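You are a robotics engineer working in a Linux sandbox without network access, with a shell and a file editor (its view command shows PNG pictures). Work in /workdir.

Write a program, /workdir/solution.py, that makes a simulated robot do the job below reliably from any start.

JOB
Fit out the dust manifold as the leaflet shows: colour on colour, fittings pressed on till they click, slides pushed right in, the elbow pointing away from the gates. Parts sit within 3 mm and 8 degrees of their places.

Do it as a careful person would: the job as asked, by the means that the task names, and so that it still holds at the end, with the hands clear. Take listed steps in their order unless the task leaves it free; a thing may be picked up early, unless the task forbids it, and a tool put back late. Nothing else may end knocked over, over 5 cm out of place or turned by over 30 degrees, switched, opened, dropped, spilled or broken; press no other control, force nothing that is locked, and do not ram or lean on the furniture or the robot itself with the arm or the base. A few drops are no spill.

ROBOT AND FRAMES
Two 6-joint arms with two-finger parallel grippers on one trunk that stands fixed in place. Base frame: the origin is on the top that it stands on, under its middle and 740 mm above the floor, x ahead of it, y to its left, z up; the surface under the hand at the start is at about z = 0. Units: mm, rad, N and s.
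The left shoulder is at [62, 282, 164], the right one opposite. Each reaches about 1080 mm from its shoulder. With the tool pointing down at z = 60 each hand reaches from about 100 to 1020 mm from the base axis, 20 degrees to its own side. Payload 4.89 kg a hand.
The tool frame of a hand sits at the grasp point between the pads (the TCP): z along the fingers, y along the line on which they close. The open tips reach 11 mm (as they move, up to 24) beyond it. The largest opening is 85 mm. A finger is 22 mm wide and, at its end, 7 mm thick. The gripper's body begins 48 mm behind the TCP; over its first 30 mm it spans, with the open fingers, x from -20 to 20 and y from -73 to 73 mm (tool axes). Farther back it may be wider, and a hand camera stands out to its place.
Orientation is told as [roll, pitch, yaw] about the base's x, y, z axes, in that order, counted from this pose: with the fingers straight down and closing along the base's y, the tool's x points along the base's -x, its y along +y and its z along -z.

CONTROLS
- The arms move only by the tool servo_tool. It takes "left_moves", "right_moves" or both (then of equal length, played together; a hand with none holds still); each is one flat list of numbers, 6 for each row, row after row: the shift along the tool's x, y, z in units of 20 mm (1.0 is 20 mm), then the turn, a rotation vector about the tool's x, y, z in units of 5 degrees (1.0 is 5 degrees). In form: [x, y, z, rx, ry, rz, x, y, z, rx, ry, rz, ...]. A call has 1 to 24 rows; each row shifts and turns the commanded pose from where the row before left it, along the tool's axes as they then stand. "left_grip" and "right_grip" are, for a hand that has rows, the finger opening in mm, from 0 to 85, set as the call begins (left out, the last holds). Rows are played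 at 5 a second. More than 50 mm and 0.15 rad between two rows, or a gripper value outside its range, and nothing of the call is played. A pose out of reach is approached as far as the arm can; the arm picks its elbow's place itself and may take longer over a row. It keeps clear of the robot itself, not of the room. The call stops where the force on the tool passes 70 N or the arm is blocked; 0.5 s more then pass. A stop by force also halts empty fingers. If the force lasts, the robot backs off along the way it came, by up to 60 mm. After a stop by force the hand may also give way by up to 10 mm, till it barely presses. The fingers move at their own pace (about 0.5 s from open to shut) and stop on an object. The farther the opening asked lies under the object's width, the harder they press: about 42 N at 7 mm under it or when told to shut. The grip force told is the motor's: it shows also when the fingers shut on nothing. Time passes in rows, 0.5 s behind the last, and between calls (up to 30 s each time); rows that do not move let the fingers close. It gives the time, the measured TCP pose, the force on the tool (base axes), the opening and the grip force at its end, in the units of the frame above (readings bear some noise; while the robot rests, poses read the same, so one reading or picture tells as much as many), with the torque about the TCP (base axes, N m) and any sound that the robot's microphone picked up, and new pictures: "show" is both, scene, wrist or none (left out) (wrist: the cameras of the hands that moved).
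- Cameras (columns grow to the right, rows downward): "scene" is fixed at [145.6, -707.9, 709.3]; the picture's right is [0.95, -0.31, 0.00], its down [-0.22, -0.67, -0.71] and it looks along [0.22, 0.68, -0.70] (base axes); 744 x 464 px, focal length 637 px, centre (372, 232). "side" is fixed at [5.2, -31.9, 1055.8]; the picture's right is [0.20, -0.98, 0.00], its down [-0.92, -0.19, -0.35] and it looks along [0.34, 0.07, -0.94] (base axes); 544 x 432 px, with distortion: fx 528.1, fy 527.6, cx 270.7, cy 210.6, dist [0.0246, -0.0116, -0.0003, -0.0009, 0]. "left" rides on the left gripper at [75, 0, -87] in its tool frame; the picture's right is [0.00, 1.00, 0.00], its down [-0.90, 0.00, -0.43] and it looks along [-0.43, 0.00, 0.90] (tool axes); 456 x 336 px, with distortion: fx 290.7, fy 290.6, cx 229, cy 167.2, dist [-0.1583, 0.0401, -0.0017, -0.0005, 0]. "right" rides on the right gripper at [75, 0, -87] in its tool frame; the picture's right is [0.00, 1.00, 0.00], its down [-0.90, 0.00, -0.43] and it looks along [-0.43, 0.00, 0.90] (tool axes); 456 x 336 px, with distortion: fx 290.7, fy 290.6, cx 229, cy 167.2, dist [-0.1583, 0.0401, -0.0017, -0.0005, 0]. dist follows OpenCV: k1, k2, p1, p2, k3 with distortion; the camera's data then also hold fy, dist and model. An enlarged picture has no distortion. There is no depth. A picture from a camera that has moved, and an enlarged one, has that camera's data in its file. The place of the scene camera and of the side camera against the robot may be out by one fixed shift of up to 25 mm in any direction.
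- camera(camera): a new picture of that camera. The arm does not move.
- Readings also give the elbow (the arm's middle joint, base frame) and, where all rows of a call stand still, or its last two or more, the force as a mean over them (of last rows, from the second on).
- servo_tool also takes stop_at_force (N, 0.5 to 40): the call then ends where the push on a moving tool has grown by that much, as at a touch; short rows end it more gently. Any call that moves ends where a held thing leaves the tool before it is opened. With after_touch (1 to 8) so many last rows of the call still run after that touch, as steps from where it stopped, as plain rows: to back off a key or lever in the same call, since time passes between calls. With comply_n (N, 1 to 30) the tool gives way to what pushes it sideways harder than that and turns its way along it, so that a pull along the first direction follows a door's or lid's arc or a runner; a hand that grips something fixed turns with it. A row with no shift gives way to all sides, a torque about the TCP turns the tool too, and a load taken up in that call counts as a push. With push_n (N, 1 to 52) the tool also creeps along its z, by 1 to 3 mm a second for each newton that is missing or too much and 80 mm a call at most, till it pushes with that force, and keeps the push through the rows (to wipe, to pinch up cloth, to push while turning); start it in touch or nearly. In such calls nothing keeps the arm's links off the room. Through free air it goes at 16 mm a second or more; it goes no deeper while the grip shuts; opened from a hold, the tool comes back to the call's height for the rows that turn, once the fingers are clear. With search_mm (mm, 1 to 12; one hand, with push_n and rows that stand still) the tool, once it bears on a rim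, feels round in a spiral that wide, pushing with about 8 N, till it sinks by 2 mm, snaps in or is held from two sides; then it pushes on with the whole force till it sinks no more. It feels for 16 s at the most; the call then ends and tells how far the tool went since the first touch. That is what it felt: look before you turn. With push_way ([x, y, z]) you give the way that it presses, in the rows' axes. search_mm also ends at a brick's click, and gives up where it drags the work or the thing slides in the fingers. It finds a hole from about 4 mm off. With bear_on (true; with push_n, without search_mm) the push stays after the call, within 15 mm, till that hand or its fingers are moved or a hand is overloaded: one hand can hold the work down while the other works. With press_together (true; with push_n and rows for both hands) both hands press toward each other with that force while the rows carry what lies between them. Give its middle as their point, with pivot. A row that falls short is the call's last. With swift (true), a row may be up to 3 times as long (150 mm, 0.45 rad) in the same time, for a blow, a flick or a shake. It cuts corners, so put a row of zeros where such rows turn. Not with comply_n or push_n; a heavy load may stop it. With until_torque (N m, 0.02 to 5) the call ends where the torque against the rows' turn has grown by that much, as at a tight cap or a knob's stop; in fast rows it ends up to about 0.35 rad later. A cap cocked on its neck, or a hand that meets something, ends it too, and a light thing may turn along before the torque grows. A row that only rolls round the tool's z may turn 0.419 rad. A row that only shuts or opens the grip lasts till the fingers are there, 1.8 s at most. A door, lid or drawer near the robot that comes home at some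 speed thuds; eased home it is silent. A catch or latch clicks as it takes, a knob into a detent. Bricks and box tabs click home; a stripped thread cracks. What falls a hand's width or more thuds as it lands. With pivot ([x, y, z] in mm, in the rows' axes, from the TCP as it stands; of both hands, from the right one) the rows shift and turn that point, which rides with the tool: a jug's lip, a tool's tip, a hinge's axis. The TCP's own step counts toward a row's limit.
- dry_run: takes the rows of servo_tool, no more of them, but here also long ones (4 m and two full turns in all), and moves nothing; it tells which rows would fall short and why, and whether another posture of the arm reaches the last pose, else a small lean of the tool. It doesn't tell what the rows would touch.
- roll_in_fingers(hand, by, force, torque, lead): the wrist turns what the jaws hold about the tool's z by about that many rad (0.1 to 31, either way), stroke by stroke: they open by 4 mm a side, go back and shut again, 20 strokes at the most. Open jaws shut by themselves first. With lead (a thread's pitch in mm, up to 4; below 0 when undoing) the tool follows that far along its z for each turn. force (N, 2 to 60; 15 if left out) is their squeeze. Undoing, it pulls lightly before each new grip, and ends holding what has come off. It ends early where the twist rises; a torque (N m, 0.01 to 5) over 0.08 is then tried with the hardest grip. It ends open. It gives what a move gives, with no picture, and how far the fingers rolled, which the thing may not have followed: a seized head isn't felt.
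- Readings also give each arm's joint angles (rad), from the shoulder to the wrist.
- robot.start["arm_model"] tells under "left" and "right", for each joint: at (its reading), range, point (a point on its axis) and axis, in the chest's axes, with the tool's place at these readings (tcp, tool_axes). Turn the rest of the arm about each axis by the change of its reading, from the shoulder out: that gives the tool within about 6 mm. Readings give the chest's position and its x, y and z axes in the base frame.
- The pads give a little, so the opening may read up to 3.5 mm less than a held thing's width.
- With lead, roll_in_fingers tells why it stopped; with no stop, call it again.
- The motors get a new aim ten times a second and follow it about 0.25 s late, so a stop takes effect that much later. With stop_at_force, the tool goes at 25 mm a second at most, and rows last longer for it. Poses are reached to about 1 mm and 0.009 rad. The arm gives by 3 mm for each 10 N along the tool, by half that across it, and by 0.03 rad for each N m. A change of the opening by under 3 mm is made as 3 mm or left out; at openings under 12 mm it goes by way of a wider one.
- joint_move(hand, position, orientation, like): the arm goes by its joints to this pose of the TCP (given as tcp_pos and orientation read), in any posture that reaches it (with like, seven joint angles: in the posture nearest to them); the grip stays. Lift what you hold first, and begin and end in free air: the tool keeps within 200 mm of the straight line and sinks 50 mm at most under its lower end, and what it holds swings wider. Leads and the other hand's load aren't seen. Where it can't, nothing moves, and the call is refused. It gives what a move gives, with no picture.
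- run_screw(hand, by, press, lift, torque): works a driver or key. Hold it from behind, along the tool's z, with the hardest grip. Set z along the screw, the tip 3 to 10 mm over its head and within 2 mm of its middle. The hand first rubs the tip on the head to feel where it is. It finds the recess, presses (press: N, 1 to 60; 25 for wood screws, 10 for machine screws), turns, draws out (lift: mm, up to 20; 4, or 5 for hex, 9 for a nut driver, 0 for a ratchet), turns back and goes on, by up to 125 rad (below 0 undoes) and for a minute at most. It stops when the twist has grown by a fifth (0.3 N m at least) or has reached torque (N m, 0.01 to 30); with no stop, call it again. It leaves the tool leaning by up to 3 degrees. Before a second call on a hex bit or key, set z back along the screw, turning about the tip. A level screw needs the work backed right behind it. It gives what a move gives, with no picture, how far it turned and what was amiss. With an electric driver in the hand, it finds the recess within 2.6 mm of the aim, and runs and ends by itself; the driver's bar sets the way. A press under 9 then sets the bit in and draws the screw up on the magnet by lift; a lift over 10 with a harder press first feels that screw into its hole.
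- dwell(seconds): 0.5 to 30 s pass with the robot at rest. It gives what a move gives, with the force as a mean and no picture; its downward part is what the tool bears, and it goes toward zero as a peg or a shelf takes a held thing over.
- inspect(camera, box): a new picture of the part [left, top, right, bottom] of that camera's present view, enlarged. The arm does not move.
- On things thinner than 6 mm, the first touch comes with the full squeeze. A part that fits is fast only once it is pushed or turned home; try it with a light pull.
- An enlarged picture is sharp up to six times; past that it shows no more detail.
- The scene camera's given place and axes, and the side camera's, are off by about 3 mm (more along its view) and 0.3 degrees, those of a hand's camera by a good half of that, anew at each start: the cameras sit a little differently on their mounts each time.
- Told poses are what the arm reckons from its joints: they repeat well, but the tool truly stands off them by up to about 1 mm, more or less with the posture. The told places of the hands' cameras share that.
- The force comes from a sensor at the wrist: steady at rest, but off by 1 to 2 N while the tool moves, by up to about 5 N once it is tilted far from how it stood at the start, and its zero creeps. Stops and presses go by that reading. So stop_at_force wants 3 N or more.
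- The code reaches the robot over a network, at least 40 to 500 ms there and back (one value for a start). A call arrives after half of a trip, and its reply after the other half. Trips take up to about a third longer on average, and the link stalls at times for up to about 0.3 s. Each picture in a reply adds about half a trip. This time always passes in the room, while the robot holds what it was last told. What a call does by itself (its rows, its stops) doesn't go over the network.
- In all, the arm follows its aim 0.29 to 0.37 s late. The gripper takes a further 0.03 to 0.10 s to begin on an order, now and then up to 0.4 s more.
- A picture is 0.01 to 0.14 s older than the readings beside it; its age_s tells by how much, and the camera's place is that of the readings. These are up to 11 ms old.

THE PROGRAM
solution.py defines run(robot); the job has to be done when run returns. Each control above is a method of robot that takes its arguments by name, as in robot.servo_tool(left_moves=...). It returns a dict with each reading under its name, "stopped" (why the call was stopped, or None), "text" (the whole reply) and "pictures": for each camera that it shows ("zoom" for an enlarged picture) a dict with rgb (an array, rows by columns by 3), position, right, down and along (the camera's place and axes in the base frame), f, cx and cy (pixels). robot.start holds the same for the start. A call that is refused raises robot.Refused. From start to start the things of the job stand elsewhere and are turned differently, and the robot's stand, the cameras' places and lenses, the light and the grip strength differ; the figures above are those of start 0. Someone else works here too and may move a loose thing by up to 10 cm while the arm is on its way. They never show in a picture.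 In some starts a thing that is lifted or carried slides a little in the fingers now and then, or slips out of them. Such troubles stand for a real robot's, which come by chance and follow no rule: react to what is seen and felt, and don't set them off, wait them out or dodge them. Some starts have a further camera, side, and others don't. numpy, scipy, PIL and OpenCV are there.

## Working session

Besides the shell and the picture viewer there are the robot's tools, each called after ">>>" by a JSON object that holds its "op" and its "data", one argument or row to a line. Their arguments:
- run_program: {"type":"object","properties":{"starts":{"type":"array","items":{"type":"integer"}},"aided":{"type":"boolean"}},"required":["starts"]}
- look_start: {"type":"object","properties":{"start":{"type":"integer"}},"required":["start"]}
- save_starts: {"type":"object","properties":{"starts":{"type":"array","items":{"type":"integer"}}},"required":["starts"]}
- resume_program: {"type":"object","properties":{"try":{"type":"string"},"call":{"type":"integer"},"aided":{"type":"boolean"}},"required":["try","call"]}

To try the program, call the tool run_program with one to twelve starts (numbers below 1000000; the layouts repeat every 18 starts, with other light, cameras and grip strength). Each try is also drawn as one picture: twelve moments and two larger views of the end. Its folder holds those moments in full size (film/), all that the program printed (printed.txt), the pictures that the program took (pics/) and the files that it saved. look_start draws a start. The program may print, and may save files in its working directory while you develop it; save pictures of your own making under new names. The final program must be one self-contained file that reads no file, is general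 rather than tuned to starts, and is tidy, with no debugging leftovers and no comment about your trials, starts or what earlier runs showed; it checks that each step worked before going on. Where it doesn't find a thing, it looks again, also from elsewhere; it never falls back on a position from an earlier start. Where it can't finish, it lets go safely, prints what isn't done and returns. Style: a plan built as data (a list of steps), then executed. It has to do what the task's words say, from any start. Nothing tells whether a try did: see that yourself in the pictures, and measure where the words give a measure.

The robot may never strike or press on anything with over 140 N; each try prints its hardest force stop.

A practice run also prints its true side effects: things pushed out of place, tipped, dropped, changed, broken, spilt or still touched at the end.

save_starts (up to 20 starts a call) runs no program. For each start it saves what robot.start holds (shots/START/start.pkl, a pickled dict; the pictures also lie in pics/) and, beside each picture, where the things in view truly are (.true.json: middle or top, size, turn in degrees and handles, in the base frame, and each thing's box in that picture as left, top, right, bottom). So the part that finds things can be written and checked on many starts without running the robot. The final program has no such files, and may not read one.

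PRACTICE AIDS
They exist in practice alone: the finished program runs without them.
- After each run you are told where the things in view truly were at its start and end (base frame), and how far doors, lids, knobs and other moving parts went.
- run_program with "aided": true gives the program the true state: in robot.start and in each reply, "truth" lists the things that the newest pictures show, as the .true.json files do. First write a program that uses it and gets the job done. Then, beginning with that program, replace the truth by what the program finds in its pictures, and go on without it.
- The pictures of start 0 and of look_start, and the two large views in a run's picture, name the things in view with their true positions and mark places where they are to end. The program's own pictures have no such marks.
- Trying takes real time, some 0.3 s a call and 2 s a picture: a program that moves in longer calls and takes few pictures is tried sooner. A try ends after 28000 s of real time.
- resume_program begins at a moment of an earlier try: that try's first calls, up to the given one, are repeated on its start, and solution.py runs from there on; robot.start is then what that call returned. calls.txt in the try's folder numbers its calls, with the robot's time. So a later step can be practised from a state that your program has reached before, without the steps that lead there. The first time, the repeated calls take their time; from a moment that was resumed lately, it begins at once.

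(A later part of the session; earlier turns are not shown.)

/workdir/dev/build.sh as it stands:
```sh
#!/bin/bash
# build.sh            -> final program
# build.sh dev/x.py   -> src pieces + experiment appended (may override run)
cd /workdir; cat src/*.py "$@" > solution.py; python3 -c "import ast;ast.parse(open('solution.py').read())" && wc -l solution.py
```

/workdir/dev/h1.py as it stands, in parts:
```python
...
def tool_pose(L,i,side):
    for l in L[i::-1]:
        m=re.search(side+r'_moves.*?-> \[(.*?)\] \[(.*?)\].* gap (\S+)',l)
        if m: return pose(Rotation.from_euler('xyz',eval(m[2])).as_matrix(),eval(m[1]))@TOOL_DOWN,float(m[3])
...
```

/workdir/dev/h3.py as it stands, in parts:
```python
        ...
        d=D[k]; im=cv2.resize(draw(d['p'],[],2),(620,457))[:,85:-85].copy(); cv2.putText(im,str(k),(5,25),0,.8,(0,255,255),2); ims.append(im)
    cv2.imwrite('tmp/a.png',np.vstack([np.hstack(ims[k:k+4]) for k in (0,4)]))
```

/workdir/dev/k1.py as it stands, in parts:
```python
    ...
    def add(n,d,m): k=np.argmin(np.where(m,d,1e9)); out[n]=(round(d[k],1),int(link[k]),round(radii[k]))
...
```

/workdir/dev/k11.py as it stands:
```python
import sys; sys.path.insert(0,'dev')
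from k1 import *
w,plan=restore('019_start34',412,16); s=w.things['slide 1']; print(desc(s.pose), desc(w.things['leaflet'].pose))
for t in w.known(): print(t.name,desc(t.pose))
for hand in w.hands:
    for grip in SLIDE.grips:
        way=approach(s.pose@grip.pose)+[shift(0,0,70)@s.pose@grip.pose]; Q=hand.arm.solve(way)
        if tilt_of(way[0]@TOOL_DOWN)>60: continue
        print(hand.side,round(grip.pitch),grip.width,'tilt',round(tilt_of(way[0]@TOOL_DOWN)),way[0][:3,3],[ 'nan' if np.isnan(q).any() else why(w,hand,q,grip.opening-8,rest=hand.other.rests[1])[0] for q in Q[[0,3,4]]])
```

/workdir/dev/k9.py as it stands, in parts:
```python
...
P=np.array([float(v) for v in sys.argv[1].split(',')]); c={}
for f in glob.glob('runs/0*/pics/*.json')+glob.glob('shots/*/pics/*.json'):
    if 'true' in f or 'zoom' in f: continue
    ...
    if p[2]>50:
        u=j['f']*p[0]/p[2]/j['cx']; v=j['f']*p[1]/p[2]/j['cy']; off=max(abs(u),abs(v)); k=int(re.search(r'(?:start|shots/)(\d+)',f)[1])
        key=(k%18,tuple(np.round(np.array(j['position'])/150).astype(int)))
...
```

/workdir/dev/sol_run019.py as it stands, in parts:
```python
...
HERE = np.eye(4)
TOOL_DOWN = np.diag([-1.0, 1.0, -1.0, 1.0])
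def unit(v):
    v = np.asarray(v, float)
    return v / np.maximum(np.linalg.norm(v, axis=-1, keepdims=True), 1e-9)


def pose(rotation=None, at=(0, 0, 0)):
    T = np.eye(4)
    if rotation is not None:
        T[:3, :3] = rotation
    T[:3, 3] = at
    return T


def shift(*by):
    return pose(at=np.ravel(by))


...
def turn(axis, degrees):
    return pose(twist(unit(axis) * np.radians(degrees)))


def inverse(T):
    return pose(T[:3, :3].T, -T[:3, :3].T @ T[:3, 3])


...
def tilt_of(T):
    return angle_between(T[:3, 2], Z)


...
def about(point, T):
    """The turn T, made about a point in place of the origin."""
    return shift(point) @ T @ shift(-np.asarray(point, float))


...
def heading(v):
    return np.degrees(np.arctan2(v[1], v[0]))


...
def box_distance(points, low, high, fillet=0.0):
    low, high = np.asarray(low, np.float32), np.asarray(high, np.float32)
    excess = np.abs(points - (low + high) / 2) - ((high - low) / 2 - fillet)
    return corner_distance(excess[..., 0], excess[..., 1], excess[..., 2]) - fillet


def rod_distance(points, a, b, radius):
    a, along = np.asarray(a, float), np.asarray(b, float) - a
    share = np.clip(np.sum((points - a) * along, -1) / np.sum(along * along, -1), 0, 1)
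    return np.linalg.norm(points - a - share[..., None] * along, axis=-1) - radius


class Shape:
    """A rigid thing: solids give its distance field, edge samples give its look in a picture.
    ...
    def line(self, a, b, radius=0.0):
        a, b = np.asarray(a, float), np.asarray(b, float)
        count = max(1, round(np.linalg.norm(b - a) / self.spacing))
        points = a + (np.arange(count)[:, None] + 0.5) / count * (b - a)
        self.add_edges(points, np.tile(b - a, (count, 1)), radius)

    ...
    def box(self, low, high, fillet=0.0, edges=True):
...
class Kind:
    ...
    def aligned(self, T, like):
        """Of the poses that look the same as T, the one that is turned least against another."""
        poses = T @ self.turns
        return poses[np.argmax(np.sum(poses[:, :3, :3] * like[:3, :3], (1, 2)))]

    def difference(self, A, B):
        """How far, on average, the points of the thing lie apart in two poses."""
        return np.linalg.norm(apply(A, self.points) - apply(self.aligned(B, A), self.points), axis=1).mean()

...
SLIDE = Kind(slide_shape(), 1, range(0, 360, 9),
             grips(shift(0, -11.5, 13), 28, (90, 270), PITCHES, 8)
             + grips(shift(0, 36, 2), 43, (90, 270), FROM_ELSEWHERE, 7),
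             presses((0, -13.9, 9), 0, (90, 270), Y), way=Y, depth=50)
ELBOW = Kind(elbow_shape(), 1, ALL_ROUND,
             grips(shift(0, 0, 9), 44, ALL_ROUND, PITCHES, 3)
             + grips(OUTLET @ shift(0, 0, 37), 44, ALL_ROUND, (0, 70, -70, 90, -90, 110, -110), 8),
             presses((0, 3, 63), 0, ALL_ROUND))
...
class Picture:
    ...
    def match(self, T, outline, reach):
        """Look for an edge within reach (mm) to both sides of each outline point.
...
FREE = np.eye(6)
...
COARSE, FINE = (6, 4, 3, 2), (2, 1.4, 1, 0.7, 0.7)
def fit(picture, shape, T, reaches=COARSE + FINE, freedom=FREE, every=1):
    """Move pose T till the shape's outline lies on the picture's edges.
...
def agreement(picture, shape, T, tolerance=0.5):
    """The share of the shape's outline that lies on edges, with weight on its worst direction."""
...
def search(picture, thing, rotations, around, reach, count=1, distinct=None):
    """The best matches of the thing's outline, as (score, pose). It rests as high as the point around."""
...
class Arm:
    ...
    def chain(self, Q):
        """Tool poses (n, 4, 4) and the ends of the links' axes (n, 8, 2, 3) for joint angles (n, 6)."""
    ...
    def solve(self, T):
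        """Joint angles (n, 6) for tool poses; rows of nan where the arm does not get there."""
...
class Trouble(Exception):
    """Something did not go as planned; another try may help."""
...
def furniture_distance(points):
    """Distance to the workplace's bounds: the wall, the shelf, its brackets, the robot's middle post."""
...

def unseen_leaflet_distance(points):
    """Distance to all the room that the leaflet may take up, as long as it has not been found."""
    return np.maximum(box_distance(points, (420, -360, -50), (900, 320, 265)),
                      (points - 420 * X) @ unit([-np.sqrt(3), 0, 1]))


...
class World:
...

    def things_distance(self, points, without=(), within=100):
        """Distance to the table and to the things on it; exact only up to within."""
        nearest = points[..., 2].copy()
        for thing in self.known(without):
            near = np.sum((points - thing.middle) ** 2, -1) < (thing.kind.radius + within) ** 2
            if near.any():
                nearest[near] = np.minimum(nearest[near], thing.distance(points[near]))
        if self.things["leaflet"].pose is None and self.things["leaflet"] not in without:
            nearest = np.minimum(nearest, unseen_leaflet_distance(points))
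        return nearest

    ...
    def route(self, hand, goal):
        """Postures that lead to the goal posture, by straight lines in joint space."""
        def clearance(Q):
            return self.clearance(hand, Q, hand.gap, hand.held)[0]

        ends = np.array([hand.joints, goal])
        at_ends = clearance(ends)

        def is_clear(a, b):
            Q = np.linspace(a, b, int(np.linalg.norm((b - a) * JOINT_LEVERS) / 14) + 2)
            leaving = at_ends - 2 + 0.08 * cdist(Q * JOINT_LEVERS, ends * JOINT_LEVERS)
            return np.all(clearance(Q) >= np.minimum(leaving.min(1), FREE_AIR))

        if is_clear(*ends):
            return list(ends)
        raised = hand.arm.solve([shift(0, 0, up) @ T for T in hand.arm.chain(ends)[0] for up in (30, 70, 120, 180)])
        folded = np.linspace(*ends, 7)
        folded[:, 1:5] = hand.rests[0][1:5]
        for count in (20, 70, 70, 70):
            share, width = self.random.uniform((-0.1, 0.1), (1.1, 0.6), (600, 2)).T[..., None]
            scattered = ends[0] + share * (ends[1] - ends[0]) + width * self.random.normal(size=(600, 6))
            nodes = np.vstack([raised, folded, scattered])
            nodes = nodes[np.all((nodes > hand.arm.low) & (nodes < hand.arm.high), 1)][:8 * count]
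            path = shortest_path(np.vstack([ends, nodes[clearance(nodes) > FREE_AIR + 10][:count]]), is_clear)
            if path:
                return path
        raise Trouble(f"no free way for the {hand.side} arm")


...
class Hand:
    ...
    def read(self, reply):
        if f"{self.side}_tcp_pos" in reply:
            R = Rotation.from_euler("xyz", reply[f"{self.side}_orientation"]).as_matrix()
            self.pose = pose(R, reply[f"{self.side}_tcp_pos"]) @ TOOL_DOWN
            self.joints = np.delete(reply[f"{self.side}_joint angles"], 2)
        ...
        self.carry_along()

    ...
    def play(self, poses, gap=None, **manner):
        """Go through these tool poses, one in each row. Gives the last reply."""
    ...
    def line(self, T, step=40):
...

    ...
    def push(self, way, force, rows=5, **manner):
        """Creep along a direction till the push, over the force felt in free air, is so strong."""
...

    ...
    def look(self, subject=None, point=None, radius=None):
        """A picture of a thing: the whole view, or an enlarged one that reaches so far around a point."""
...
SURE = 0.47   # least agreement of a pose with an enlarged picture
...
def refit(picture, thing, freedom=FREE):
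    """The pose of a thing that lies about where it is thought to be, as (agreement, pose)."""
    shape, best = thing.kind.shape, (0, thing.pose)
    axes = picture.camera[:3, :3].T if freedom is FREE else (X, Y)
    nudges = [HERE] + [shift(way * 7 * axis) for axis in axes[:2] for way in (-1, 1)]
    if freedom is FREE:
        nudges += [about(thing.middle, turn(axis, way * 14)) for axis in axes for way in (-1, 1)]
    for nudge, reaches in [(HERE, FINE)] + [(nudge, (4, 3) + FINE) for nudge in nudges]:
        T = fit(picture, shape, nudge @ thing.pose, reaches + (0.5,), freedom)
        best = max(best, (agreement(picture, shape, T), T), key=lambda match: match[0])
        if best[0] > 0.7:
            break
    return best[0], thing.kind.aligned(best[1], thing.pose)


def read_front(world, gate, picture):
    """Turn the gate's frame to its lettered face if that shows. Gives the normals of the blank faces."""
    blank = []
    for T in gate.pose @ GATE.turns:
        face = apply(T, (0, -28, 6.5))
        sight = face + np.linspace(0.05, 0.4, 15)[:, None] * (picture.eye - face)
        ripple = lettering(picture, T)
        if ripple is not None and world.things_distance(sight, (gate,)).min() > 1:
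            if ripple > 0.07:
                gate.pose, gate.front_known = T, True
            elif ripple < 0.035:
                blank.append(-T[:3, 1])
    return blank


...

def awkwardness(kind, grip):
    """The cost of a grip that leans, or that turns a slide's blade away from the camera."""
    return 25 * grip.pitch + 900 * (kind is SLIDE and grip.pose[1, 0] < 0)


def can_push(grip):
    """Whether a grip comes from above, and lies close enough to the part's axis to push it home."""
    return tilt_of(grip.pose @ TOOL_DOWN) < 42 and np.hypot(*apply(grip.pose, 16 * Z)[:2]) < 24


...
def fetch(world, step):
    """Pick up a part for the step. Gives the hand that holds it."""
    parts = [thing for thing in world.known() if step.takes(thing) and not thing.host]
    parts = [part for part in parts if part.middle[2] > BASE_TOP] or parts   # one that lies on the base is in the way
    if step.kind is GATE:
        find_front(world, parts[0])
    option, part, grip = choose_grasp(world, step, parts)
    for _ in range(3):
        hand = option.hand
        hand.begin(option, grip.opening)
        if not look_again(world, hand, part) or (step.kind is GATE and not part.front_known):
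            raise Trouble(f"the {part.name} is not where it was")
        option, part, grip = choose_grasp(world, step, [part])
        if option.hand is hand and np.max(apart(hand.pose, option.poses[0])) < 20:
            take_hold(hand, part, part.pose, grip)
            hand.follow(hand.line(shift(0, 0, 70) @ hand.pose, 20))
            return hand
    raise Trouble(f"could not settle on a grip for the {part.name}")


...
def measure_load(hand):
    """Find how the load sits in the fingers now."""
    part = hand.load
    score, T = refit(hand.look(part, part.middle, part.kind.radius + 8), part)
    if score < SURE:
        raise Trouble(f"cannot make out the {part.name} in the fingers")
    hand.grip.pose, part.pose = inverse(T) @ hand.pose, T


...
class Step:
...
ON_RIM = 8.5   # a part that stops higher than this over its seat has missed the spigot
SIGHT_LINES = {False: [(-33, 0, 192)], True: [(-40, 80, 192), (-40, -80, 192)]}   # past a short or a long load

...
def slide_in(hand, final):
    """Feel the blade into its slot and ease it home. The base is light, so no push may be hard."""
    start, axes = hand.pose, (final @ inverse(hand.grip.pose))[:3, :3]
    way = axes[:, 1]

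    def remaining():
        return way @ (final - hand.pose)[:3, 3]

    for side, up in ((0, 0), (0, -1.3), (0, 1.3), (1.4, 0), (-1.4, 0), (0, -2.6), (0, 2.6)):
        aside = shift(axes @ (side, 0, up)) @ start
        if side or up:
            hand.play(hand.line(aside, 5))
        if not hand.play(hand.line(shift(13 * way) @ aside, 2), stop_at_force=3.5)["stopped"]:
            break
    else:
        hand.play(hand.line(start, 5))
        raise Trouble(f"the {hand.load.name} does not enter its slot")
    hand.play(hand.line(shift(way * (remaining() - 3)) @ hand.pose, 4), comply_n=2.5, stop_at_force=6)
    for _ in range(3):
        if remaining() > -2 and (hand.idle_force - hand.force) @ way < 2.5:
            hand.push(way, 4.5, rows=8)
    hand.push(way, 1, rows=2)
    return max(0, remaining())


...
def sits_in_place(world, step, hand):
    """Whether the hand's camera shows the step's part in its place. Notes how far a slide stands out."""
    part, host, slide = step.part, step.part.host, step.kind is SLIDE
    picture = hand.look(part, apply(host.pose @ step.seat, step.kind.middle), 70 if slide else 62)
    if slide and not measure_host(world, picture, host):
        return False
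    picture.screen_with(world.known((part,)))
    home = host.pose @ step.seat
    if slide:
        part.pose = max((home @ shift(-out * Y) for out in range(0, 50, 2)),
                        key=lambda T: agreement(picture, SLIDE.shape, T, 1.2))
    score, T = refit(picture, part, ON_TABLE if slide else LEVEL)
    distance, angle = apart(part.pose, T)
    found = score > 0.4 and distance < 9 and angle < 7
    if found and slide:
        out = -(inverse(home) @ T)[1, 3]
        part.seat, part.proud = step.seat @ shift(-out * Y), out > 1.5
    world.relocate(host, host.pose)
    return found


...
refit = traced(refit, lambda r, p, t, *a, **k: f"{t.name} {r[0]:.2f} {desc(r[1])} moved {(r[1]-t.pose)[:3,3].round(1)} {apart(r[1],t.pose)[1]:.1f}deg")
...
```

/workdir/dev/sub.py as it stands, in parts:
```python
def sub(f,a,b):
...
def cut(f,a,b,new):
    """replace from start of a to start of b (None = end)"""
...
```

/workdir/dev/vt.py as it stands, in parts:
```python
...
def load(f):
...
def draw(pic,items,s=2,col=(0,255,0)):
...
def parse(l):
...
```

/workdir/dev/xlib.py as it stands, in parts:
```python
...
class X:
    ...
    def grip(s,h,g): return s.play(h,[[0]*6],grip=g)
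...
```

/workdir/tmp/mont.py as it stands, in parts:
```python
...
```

```bash
cd /workdir && export OMP_NUM_THREADS=1 OPENBLAS_NUM_THREADS=1; cat > dev/p2.py <<'E'
import sys; sys.path.insert(0,'dev')
from h1 import *
for r in sorted(sum([glob.glob(f'runs/{p}_*') for p in sys.argv[1:]],[])):
    L=open(r+'/log.txt').read().split('\n'); step=None
    for i,l in enumerate(L):
        if l.startswith('== STEP'): step=l[8:]
        if step=='elbow' and ': 11, push_n' in l:
            side='left' if 'left_moves' in l else 'right'
            pre=[x for x in L[i-14:i] if 'refit: elbow' in x]; post=[x for x in L[i:i+12] if 'refit: elbow' in x][0]
            T,gap=tool_pose(L,i-1,side); P=parse(pre[-1])[2]; G=inverse(P)@T
            base=parse([x for x in L[:i] if 'refit: base' in x][-1])[2]
            Fs=[re.search(r'push_n: (\S+),',x)[1] for x in L[i:i+7] if 'push_n' in x]
            print(r[5:],side,'pitch %.0f spin %.0f'%(tilt_of(T@TOOL_DOWN),heading(G[:3,0])),'lean',np.round(-G[:2,2],2),'in hand',[x.split()[-2] for x in pre],'yaw err %.1f'%((heading(parse(post)[2][:3,0])-heading(base[:3,0])+180)%360-180),Fs[-2])
E
python dev/p2.py 015 016 017 019
```

```text
015_start1 left pitch 1 spin -103 lean [-0.01 -0.02] in hand ['0.7deg', '1.6deg'] yaw err -0.1 15.7
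015_start10 left pitch 0 spin -105 lean [-0.01  0.  ] in hand ['0.8deg', '0.8deg'] yaw err -0.6 22.1
015_start4 left pitch 15 spin -61 lean [ 0.15 -0.21] in hand ['2.4deg', '0.9deg'] yaw err -1.0 21.9
016_start15 left pitch 5 spin -91 lean [-0.   -0.08] in hand ['3.6deg', '1.3deg'] yaw err 0.3 22.0
016_start4 left pitch 3 spin -92 lean [-0.01 -0.05] in hand ['0.7deg', '2.3deg'] yaw err -1.1 16.6
017_start18 left pitch 1 spin -96 lean [-0.01 -0.01] in hand ['2.5deg', '2.0deg'] yaw err -0.2 23.0
017_start20 left pitch 2 spin -91 lean [-0.02 -0.01] in hand ['1.5deg', '0.9deg'] yaw err 0.4 21.9
017_start21 left pitch 2 spin -89 lean [ 0.01 -0.03] in hand ['0.7deg', '1.5deg'] yaw err 0.3 22.8
017_start23 right pitch 2 spin -76 lean [ 0.02 -0.04] in hand ['1.1deg', '1.7deg'] yaw err -0.1 22.1
017_start24 left pitch 2 spin -103 lean [-0.03  0.01] in hand ['1.9deg', '1.3deg'] yaw err 0.4 21.9
017_start25 left pitch 2 spin -90 lean [-0.   -0.03] in hand ['1.3deg', '1.0deg'] yaw err -0.3 16.1
017_start26 left pitch 2 spin -89 lean [-0.   -0.04] in hand ['1.0deg', '2.1deg'] yaw err -0.1 23.1
017_start27 right pitch 3 spin -89 lean [ 0.01 -0.05] in hand ['0.7deg', '2.2deg'] yaw err 0.8 16.9
019_start19 left pitch 2 spin -91 lean [-0.01 -0.03] in hand ['1.8deg', '2.2deg', '0.2deg'] yaw err -0.7 16.1
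019_start22 left pitch 2 spin -92 lean [-0.   -0.03] in hand ['0.9deg', '0.7deg', '1.3deg'] yaw err -0.3 16.7
019_start29 left pitch 2 spin -108 lean [-0.03 -0.03] in hand ['2.4deg', '0.4deg', '1.1deg'] yaw err -2.6 22.6
019_start30 right pitch 31 spin -52 lean [ 0.28 -0.43] in hand ['4.5deg', '3.2deg', '1.4deg'] yaw err -7.6 21.4
019_start30 right pitch 1 spin -77 lean [-0.   -0.01] in hand ['0.3deg', '0.6deg', '1.1deg'] yaw err -1.4 22.4
019_start31 left pitch 32 spin -54 lean [ 0.32 -0.43] in hand ['6.1deg', '3.5deg', '0.1deg'] yaw err -7.9 20.9
019_start31 left pitch 6 spin -91 lean [ 0.   -0.11] in hand ['7.2deg', '0.2deg', '0.5deg'] yaw err 0.3 21.9
019_start32 left pitch 2 spin -102 lean [-0.01 -0.03] in hand ['1.2deg', '1.0deg', '1.1deg'] yaw err 1.2 22.2
019_start33 left pitch 17 spin -59 lean [ 0.19 -0.22] in hand ['2.8deg', '3.8deg', '2.3deg'] yaw err 0.6 15.9
019_start34 left pitch 1 spin -90 lean [-0.   -0.03] in hand ['0.9deg', '1.7deg', '0.7deg'] yaw err 0.2 22.5
019_start35 left pitch 2 spin -108 lean [-0.03 -0.01] in hand ['1.6deg', '1.7deg', '2.4deg'] yaw err -1.5 22.3
019_start43 left pitch 1 spin -91 lean [-0.01 -0.01] in hand ['1.0deg', '1.1deg', '0.1deg'] yaw err -0.7 21.1
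```

```bash
cd /workdir && cat dev/sub.py dev/k5.py dev/fake.py; grep -n "furniture_distance" -r src dev/*.py | grep -v "^dev/sol"
```

```text
def sub(f,a,b):
    f=f if '/' in f else __import__('glob').glob(f'/workdir/src/{f}*')[0]
    s=open(f).read(); assert s.count(a)==1,(f,s.count(a),a); open(f,'w').write(s.replace(a,b))
def cut(f,a,b,new):
    """replace from start of a to start of b (None = end)"""
    f=f if '/' in f else __import__('glob').glob(f'/workdir/src/{f}*')[0]
    s=open(f).read(); i=s.index(a); j=len(s) if b is None else s.index(b,i); open(f,'w').write(s[:i]+new+s[j:])
# replay all travels of logged runs offline: time and failures of route()
import sys; sys.path.insert(0,'dev')
from vt import *
P=lambda p,o:pose(Rotation.from_euler('xyz',o).as_matrix(),p)@TOOL_DOWN
tt=[];fails=0
for run in sys.argv[1:]:
    n0=sorted(int(f.split('_')[-1][:-4]) for f in glob.glob(f'runs/{run}/state_*.pkl'))
    w,plan=restore(run,n0[0]); H={'left':w.left,'right':w.right}; lines=[m for m in (re.match(r'\s+#(\d+) t\S+ \{(left|right)_moves: (\d+)(.*?)\} -> \[(.*?)\] \[(.*?)\].* gap (\S+)',l) for l in open(f'runs/{run}/log.txt')) if m]
    for m,nx in zip(lines,lines[1:]):
        h=H[m[2]]; q=h.arm.solve(P(eval(m[5]),eval(m[6])))[0]
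        if np.isnan(q).any() or (m[3]=='24' and not m[4]): continue
        if int(m[1])>n0[0] and not m[4] and np.abs(q-h.joints).max()>1:
            n=max(k for k in n0 if k<int(m[1])); st=pickle.load(open(f'runs/{run}/state_{n}.pkl','rb'))
            for name,t in w.things.items(): t.pose=st[name][0]
            t=time.process_time()
            try: r=w.route(h,q); L=sum(np.linalg.norm((a-b)*JOINT_LEVERS) for a,b in zip(r,r[1:]))/np.linalg.norm((q-h.joints)*JOINT_LEVERS)
            except Trouble: fails+=1; L=0; print('fail',run,m[1])
            tt.append((time.process_time()-t,L))
        h.joints=q; h.gap=float(m[7])
tt=np.array(tt); print(len(tt),fails,np.percentile(tt,[50,90,99,100],axis=0).round(2).T)
import glob,pickle,sys,os,time,json
exec(''.join(open(f).read() for f in sorted(glob.glob('/workdir/src/*.py'))))
class Fake:
    class Refused(Exception): pass
    def __init__(s,k):
        s.start=pickle.load(open(f'/workdir/shots/{k}/start.pkl','rb')); s.st=dict(s.start); s.t=0; s.trace=[]
        s.arm={h:Arm(s.start['arm_model'][h],np.array(s.start['chest position'])) for h in ('left','right')}
        for a in s.arm.values(): a.low-=0.03; a.high+=0.03
    def servo_tool(s,**k):
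        for h in ('left','right'):
            if h+'_moves' in k:
                T=pose(Rotation.from_euler('xyz',s.st[h+'_orientation']).as_matrix(),s.st[h+'_tcp_pos'])@TOOL_DOWN
                rows=np.reshape(k[h+'_moves'],(-1,6)); s.t+=len(rows)*.2+.8
                for r in rows:
                    assert np.linalg.norm(r[:3])*20<=50 and np.radians(np.linalg.norm(r[3:])*5)<=.15,r
                    T=T@pose(twist(np.radians(r[3:]*5)),r[:3]*20); q=s.arm[h].solve(T)[0]; assert not np.isnan(q).any(); s.trace.append((h,T[:3,3]))
                s.st[h+'_tcp_pos']=T[:3,3]; s.st[h+'_orientation']=Rotation.from_matrix((T@TOOL_DOWN)[:3,:3]).as_euler('xyz'); s.st[h+'_joint angles']=np.insert(q,2,0)
                if h+'_grip' in k: s.st[h+'_finger_gap']=k[h+'_grip']
        return dict(s.st)
if __name__=='__main__':
    for k in (0,4,15,16):
        r=Fake(k); w=World(r,all_things()); draw_back(w)
        for s in [(330,-330),(310,0),(330,280),(120,260),(440,-400),(200,-300)]:
            t=time.time(); h=take_view(w,np.array([*s,20.]),380); print(k,s,h.side,h.pose[:3,3].round(),(h.pose@h.camera)[:3,3].round(),h.joints.round(2),h.other.joints[0].round(2),round(time.time()-t,1),round(r.t))
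    print(h.rests[0],h.arm.chain(h.rests)[0][:,:3,3])
src/60_world.py:36:def furniture_distance(points):
src/60_world.py:121:                 furniture_distance(centres[:, moving]) - radii[moving] - 10]
src/70_hand.py:193:        if (min((cdist(sight, centres) - radii).min(), furniture_distance(sight).min()) > 20
dev/k1.py:11:    add('things',world.things_distance(centres,without)-radii-allowance,mv); add('furn',furniture_distance(centres)-radii-10,mv)
```

```bash
cd /workdir && export OMP_NUM_THREADS=1 OPENBLAS_NUM_THREADS=1; python - <<'E'
exec(open('/workdir/dev/sub.py').read())
cut('60','def furniture_distance','def unseen_leaflet_distance','')
sub('60','''    def things_distance(self''','''    def furniture_distance(self, points):
        """Distance to the workplace's bounds: the wall with its shelf, the side bench, the robot's middle post."""
        leaflet = self.things["leaflet"].pose   # it stands before the wall, so the wall is at least that far
        p = points - (0 if leaflet is None else max(0, leaflet[0, 3] - 465)) * X
        brackets = np.maximum(box_distance(p, (405, -325, 480), (900, 235, 900)),
                              (p - (405, 0, 598)) @ unit([-0.44, 0, -1]))
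        return np.minimum.reduce([630 - p[..., 0], 1000 - np.abs(p[..., 1]), brackets,
                                  box_distance(p, (348, -345, 600), (900, 265, 900)),
                                  box_distance(points, (-900, -1400, -100), (320, -720, 170)),
                                  rod_distance(points, (0, 0, 0), (0, 0, 60), 50),
                                  box_distance(points, (-100, -27, 92), (75, 27, 111), fillet=6),
                                  rod_distance(points, (0, 0, 130), (-140, 0, 800), 20)])

    def things_distance(self''')
sub('60',"                 furniture_distance(centres","                 self.furniture_distance(centres")
sub('70',"furniture_distance(sight)","world.furniture_distance(sight)")
sub('/workdir/dev/k1.py',"add('furn',furniture","add('furn',world.furniture")
cut('60','        raised = hand.arm.solve','            path = shortest_path','''        tools = hand.arm.chain(ends)[0]
        raised = hand.arm.solve([shift(0, 0, up) @ T for T in tools for up in (-30, 30, 70, 120, 180)])
        folded = np.linspace(*ends, 7)
        folded[:, 1:5] = hand.rests[0][1:5]
        for count in (20, 70, 70, 70):
            share, width = self.random.uniform((-0.1, 0.1), (1.1, 0.6), (3000, 2)).T[..., None]
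            scattered = ends[0] + share * (ends[1] - ends[0]) + width * self.random.normal(size=(3000, 6))
            T = hand.arm.chain(scattered)[0]
            tame = (T[:, 2, 2] < tools[:, 2, 2].max() + 0.25) & (T[:, 2, 3] > min(*tools[:, 2, 3], 150))
            nodes = np.vstack([raised, folded, scattered[tame]])
            nodes = nodes[np.all((nodes > hand.arm.low) & (nodes < hand.arm.high), 1)][:8 * count]
''')
cut('75','    shape, best = thing.kind.shape','def read_front','''    kind, matches = thing.kind, []
    axes = picture.camera[:3, :3].T if freedom is FREE else (X, Y)
    nudges = [HERE] + [shift(way * 7 * axis) for axis in axes[:2] for way in (-1, 1)]
    if freedom is FREE:
        nudges += [about(thing.middle, turn(axis, way * 14)) for axis in axes for way in (-1, 1)]
    for nudge, reaches in [(HERE, FINE)] + [(nudge, (4, 3) + FINE) for nudge in nudges]:
        T = kind.aligned(fit(picture, kind.shape, nudge @ thing.pose, reaches + (0.5,), freedom), thing.pose)
        matches.append((agreement(picture, kind.shape, T), T))
        if matches[-1][0] > 0.7:
            break
    return max(matches, key=lambda match: match[0] - 0.012 * min(kind.difference(match[1], thing.pose), 10))


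''')
cut('80','def awkwardness','def can_push','''def hides_blade(kind, grip):
    """Whether a grip turns a slide's blade away from the camera, so that the fingers hide its sides."""
    return kind is SLIDE and grip.pose[1, 0] < 0


def awkwardness(kind, grip):
    """The cost of a grip that leans, or that hides a blade. An elbow twists in fingers that lean much."""
    return 25 * grip.pitch + 4000 * (hides_blade(kind, grip) or (kind is ELBOW and grip.pitch > 20))


''')
cut('80','    part = hand.load\n    score, T = refit','        raise Trouble(f"cannot make out the {part.name} in the fingers','''    part, hidden = hand.load, hides_blade(hand.load.kind, hand.grip)
    flat_on_pads = np.column_stack([FREE[:, :3], np.r_[0, 0, 0, hand.pose[:3, 1]]])
    score, T = refit(hand.look(part, part.middle, part.kind.radius + 8), part, flat_on_pads if hidden else FREE)
    if score < SURE * (0.5 if hidden else 1):
''')
cut('85','    for side, up in ((0, 0)','    for _ in range(3):\n        if remaining() > -2','''    def drawn_out():
        return hand.line(shift(way * (way @ (start - hand.pose)[:3, 3])) @ hand.pose, 5)

    for side, up in SLOT_PROBES:
        hand.play(drawn_out() + [shift(axes @ (side, 0, up + 0.5)) @ start])
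        hand.push(way, 5, rows=14, comply_n=1.5)
        if remaining() < SLIDE.depth - 3:
            hand.play(hand.line(shift(way * (remaining() - 3)) @ hand.pose, 4), comply_n=2.5, stop_at_force=6)
        if remaining() < SLIDE.depth - 15:
            break
    else:
        hand.play(drawn_out())
        raise Trouble(f"the {hand.load.name} does not enter its slot")
''')
sub('85','''SIGHT_LINES = {''','''SLOT_PROBES = 1.6 * np.array(sorted(itertools.product(range(-2, 3), repeat=2), key=np.linalg.norm)[:13])   # aside, up
SIGHT_LINES = {''')
sub('85','distance < 9 and angle < 7','distance < 9 and angle < 5')
E
python dev/k5.py 019_start34 019_start29 019_start43 019_start30 017_start20; python dev/k11.py | sed 's/np.float64//g; s/np.float32//g' | grep "^right"
```

```text
97 0 [[0.02 0.13 1.31 3.5 ]
 [1.   1.05 1.3  1.46]]
right 0 28 tilt 19 [ 530.2 -300.9   95.7] [('things', ((47.1), 8, 3)), ('things', ((2.6), 8, 3)), ('things', ((47.8), 8, 3))]
right 15 28 tilt 22 [ 529.4 -279.2   96.6] [('things', ((40.9), 8, 39)), ('things', ((2.6), 8, 3)), ('things', ((48.5), 8, 3))]
right 15 28 tilt 26 [ 531.  -322.5   94.5] [('furn', ((48.9), 6, 44)), ('things', ((2.6), 8, 3)), ('things', ((48.6), 8, 3))]
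right 30 28 tilt 32 [ 526.5 -257.6   91.7] [('things', ((9.0), 8, 8)), ('things', ((2.6), 8, 3)), ('things', ((39.8), 8, 8))]
right 30 28 tilt 37 [ 529.8 -343.7   87.6] [('things', ((53.4), 8, 3)), ('things', ((2.6), 8, 3)), ('things', ((49.1), 8, 3))]
right 0 28 tilt 19 [ 530.2 -300.9   95.7] [('things', ((47.1), 8, 3)), ('things', ((2.6), 8, 3)), ('things', ((47.8), 8, 3))]
right 15 28 tilt 26 [ 531.  -322.5   94.5] [('furn', ((48.9), 6, 44)), ('things', ((2.6), 8, 3)), ('things', ((48.6), 8, 3))]
right 15 28 tilt 22 [ 529.4 -279.2   96.6] [('things', ((40.9), 8, 39)), ('things', ((2.6), 8, 3)), ('things', ((48.5), 8, 3))]
right 30 28 tilt 37 [ 529.8 -343.7   87.6] [('things', ((53.4), 8, 3)), ('things', ((2.6), 8, 3)), ('things', ((49.1), 8, 3))]
right 30 28 tilt 32 [ 526.5 -257.6   91.7] [('things', ((9.0), 8, 8)), ('things', ((2.6), 8, 3)), ('things', ((39.8), 8, 8))]
```

```bash
cd /workdir && export OMP_NUM_THREADS=1 OPENBLAS_NUM_THREADS=1; cat > dev/k12.py <<'E'
import sys; sys.path.insert(0,'dev')
from vt import *
foot={0:584,3:596,4:640,5:657,11:648,12:595,13:598,14:606,16:648}; c={}
for f in glob.glob('runs/0*/pics/*.json')+glob.glob('shots/*/pics/*.json'):
    if 'true' in f or 'zoom' in f: continue
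    k=int(re.search(r'(?:start|shots/)(\d+)',f)[1])%18
    if k not in foot: continue
    j=json.load(open(f))
    if 'along' not in j: continue
    R=np.column_stack([j['right'],j['down'],j['along']]); p=(np.array([foot[k]-561+370,-20,600.])-j['position'])@R
    if p[2]>50:
        off=max(abs(j['f']*p[0]/p[2]/j['cx']),abs(j['f']*p[1]/p[2]/j['cy']))
        c.setdefault(k,{})[tuple(np.round(np.array(j['position'])/200))]=(off,f)
ims=[]
for k in (4,5,11,16,14,13):
  for off,f in sorted(c[k].values())[:2]:
    if off>1.25: continue
    b=foot[k]-96.5-465; sh=Shape(10); sh.box((348+b,-345,600),(630+b,265,625)); sh.line((630+b,-700,0),(630+b,700,0)); sh.line((630+b,-700,330),(630+b,700,330))
    p=load(f); im=cv2.resize(draw(p,[(sh,HERE)],1),(560,380)); cv2.putText(im,f'{k} +{b:.0f}',(5,25),0,.9,(0,255,255),2); ims.append(im); print(k,round(off,2),f)
ims+=[ims[0]*0]*9
cv2.imwrite('tmp/a.png',np.vstack([np.hstack(ims[k:k+3]) for k in (0,3,6)]))
E
python dev/k12.py
```

```text
4 0.9 shots/4/pics/000_side.json
4 0.98 runs/005_start4/pics/036_left.json
11 0.66 runs/019_start29/pics/000_scene.json
11 1.18 shots/11/pics/000_side.json
16 0.7 shots/16/pics/000_side.json
16 1.04 shots/16/pics/000_scene.json
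14 0.83 runs/019_start32/pics/000_side.json
14 0.85 shots/14/pics/000_side.json
13 1.2 shots/13/pics/000_scene.json
13 1.25 shots/13/pics/000_side.json
```

View /workdir/tmp/a.png

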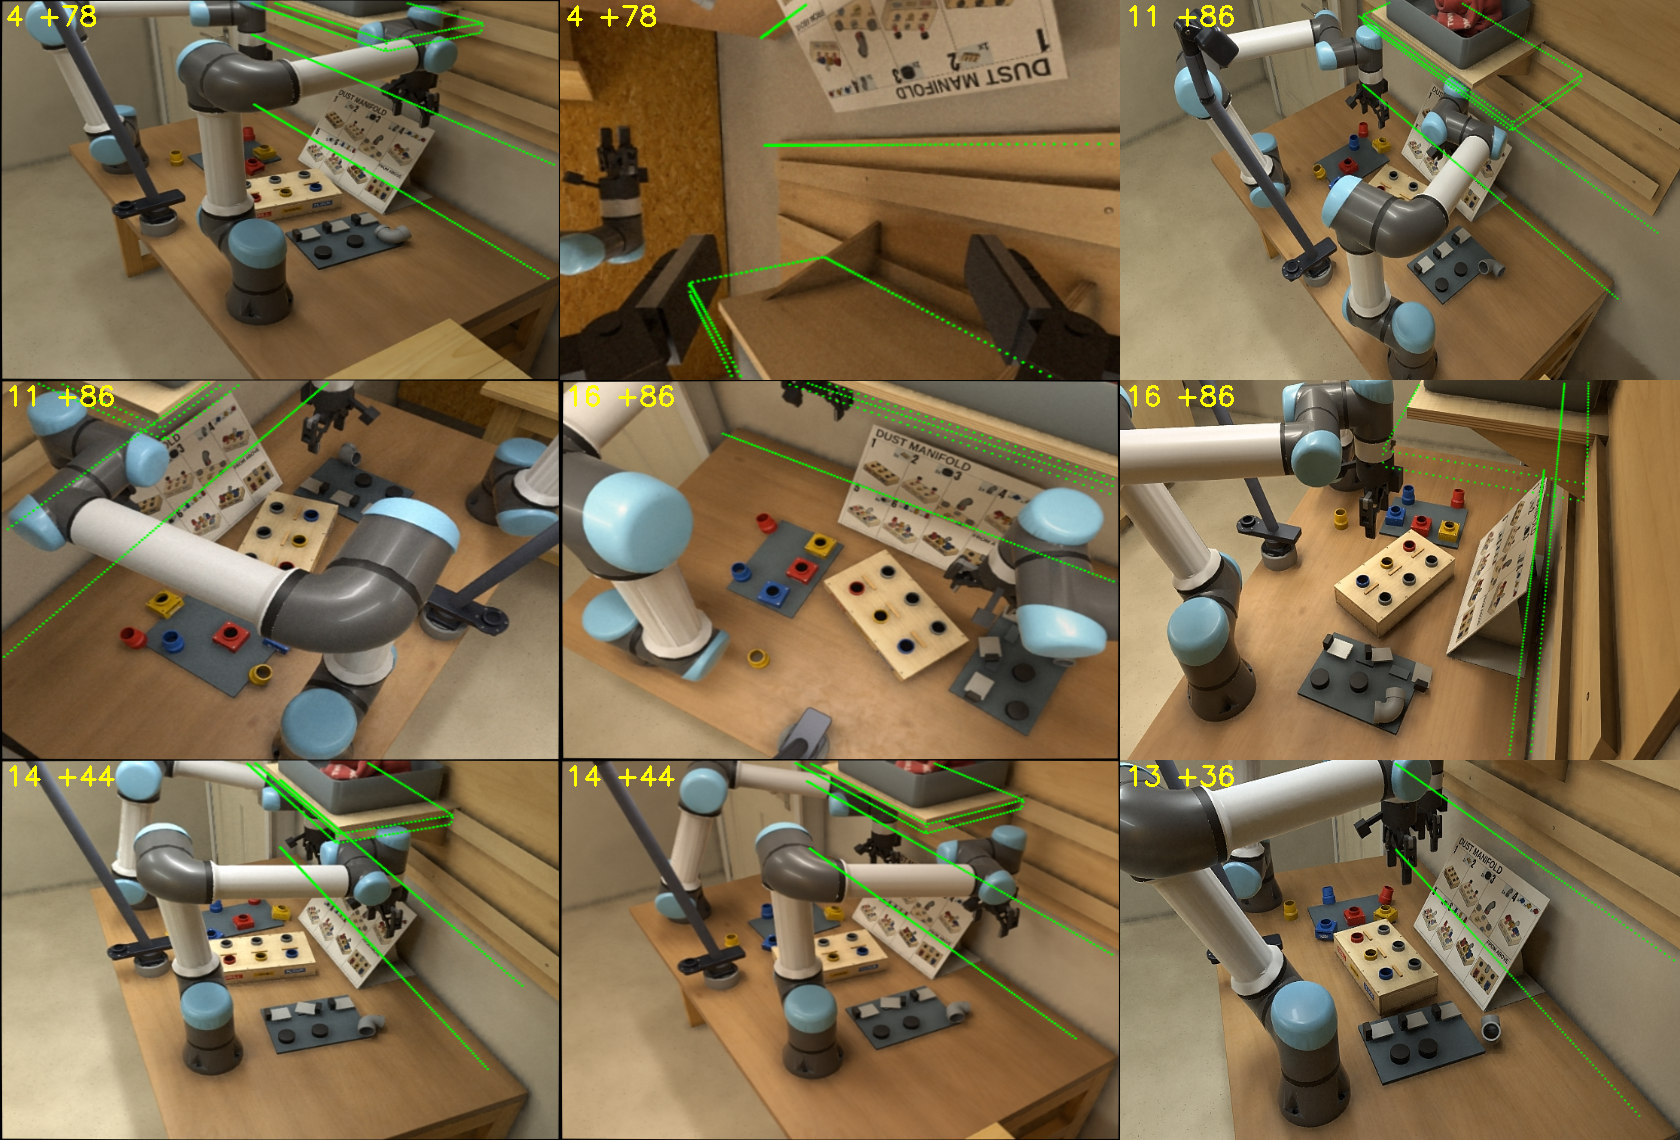

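```bash
cd /workdir && dev/build.sh dev/log.py && wc -l solution.py && ls runs | tail -12
```

```text
1980 solution.py
1980 solution.py
019_start22
019_start29
019_start30
019_start31
019_start32
019_start33
019_start34
019_start35
019_start43
020_start34
021_start34
022_start34
```

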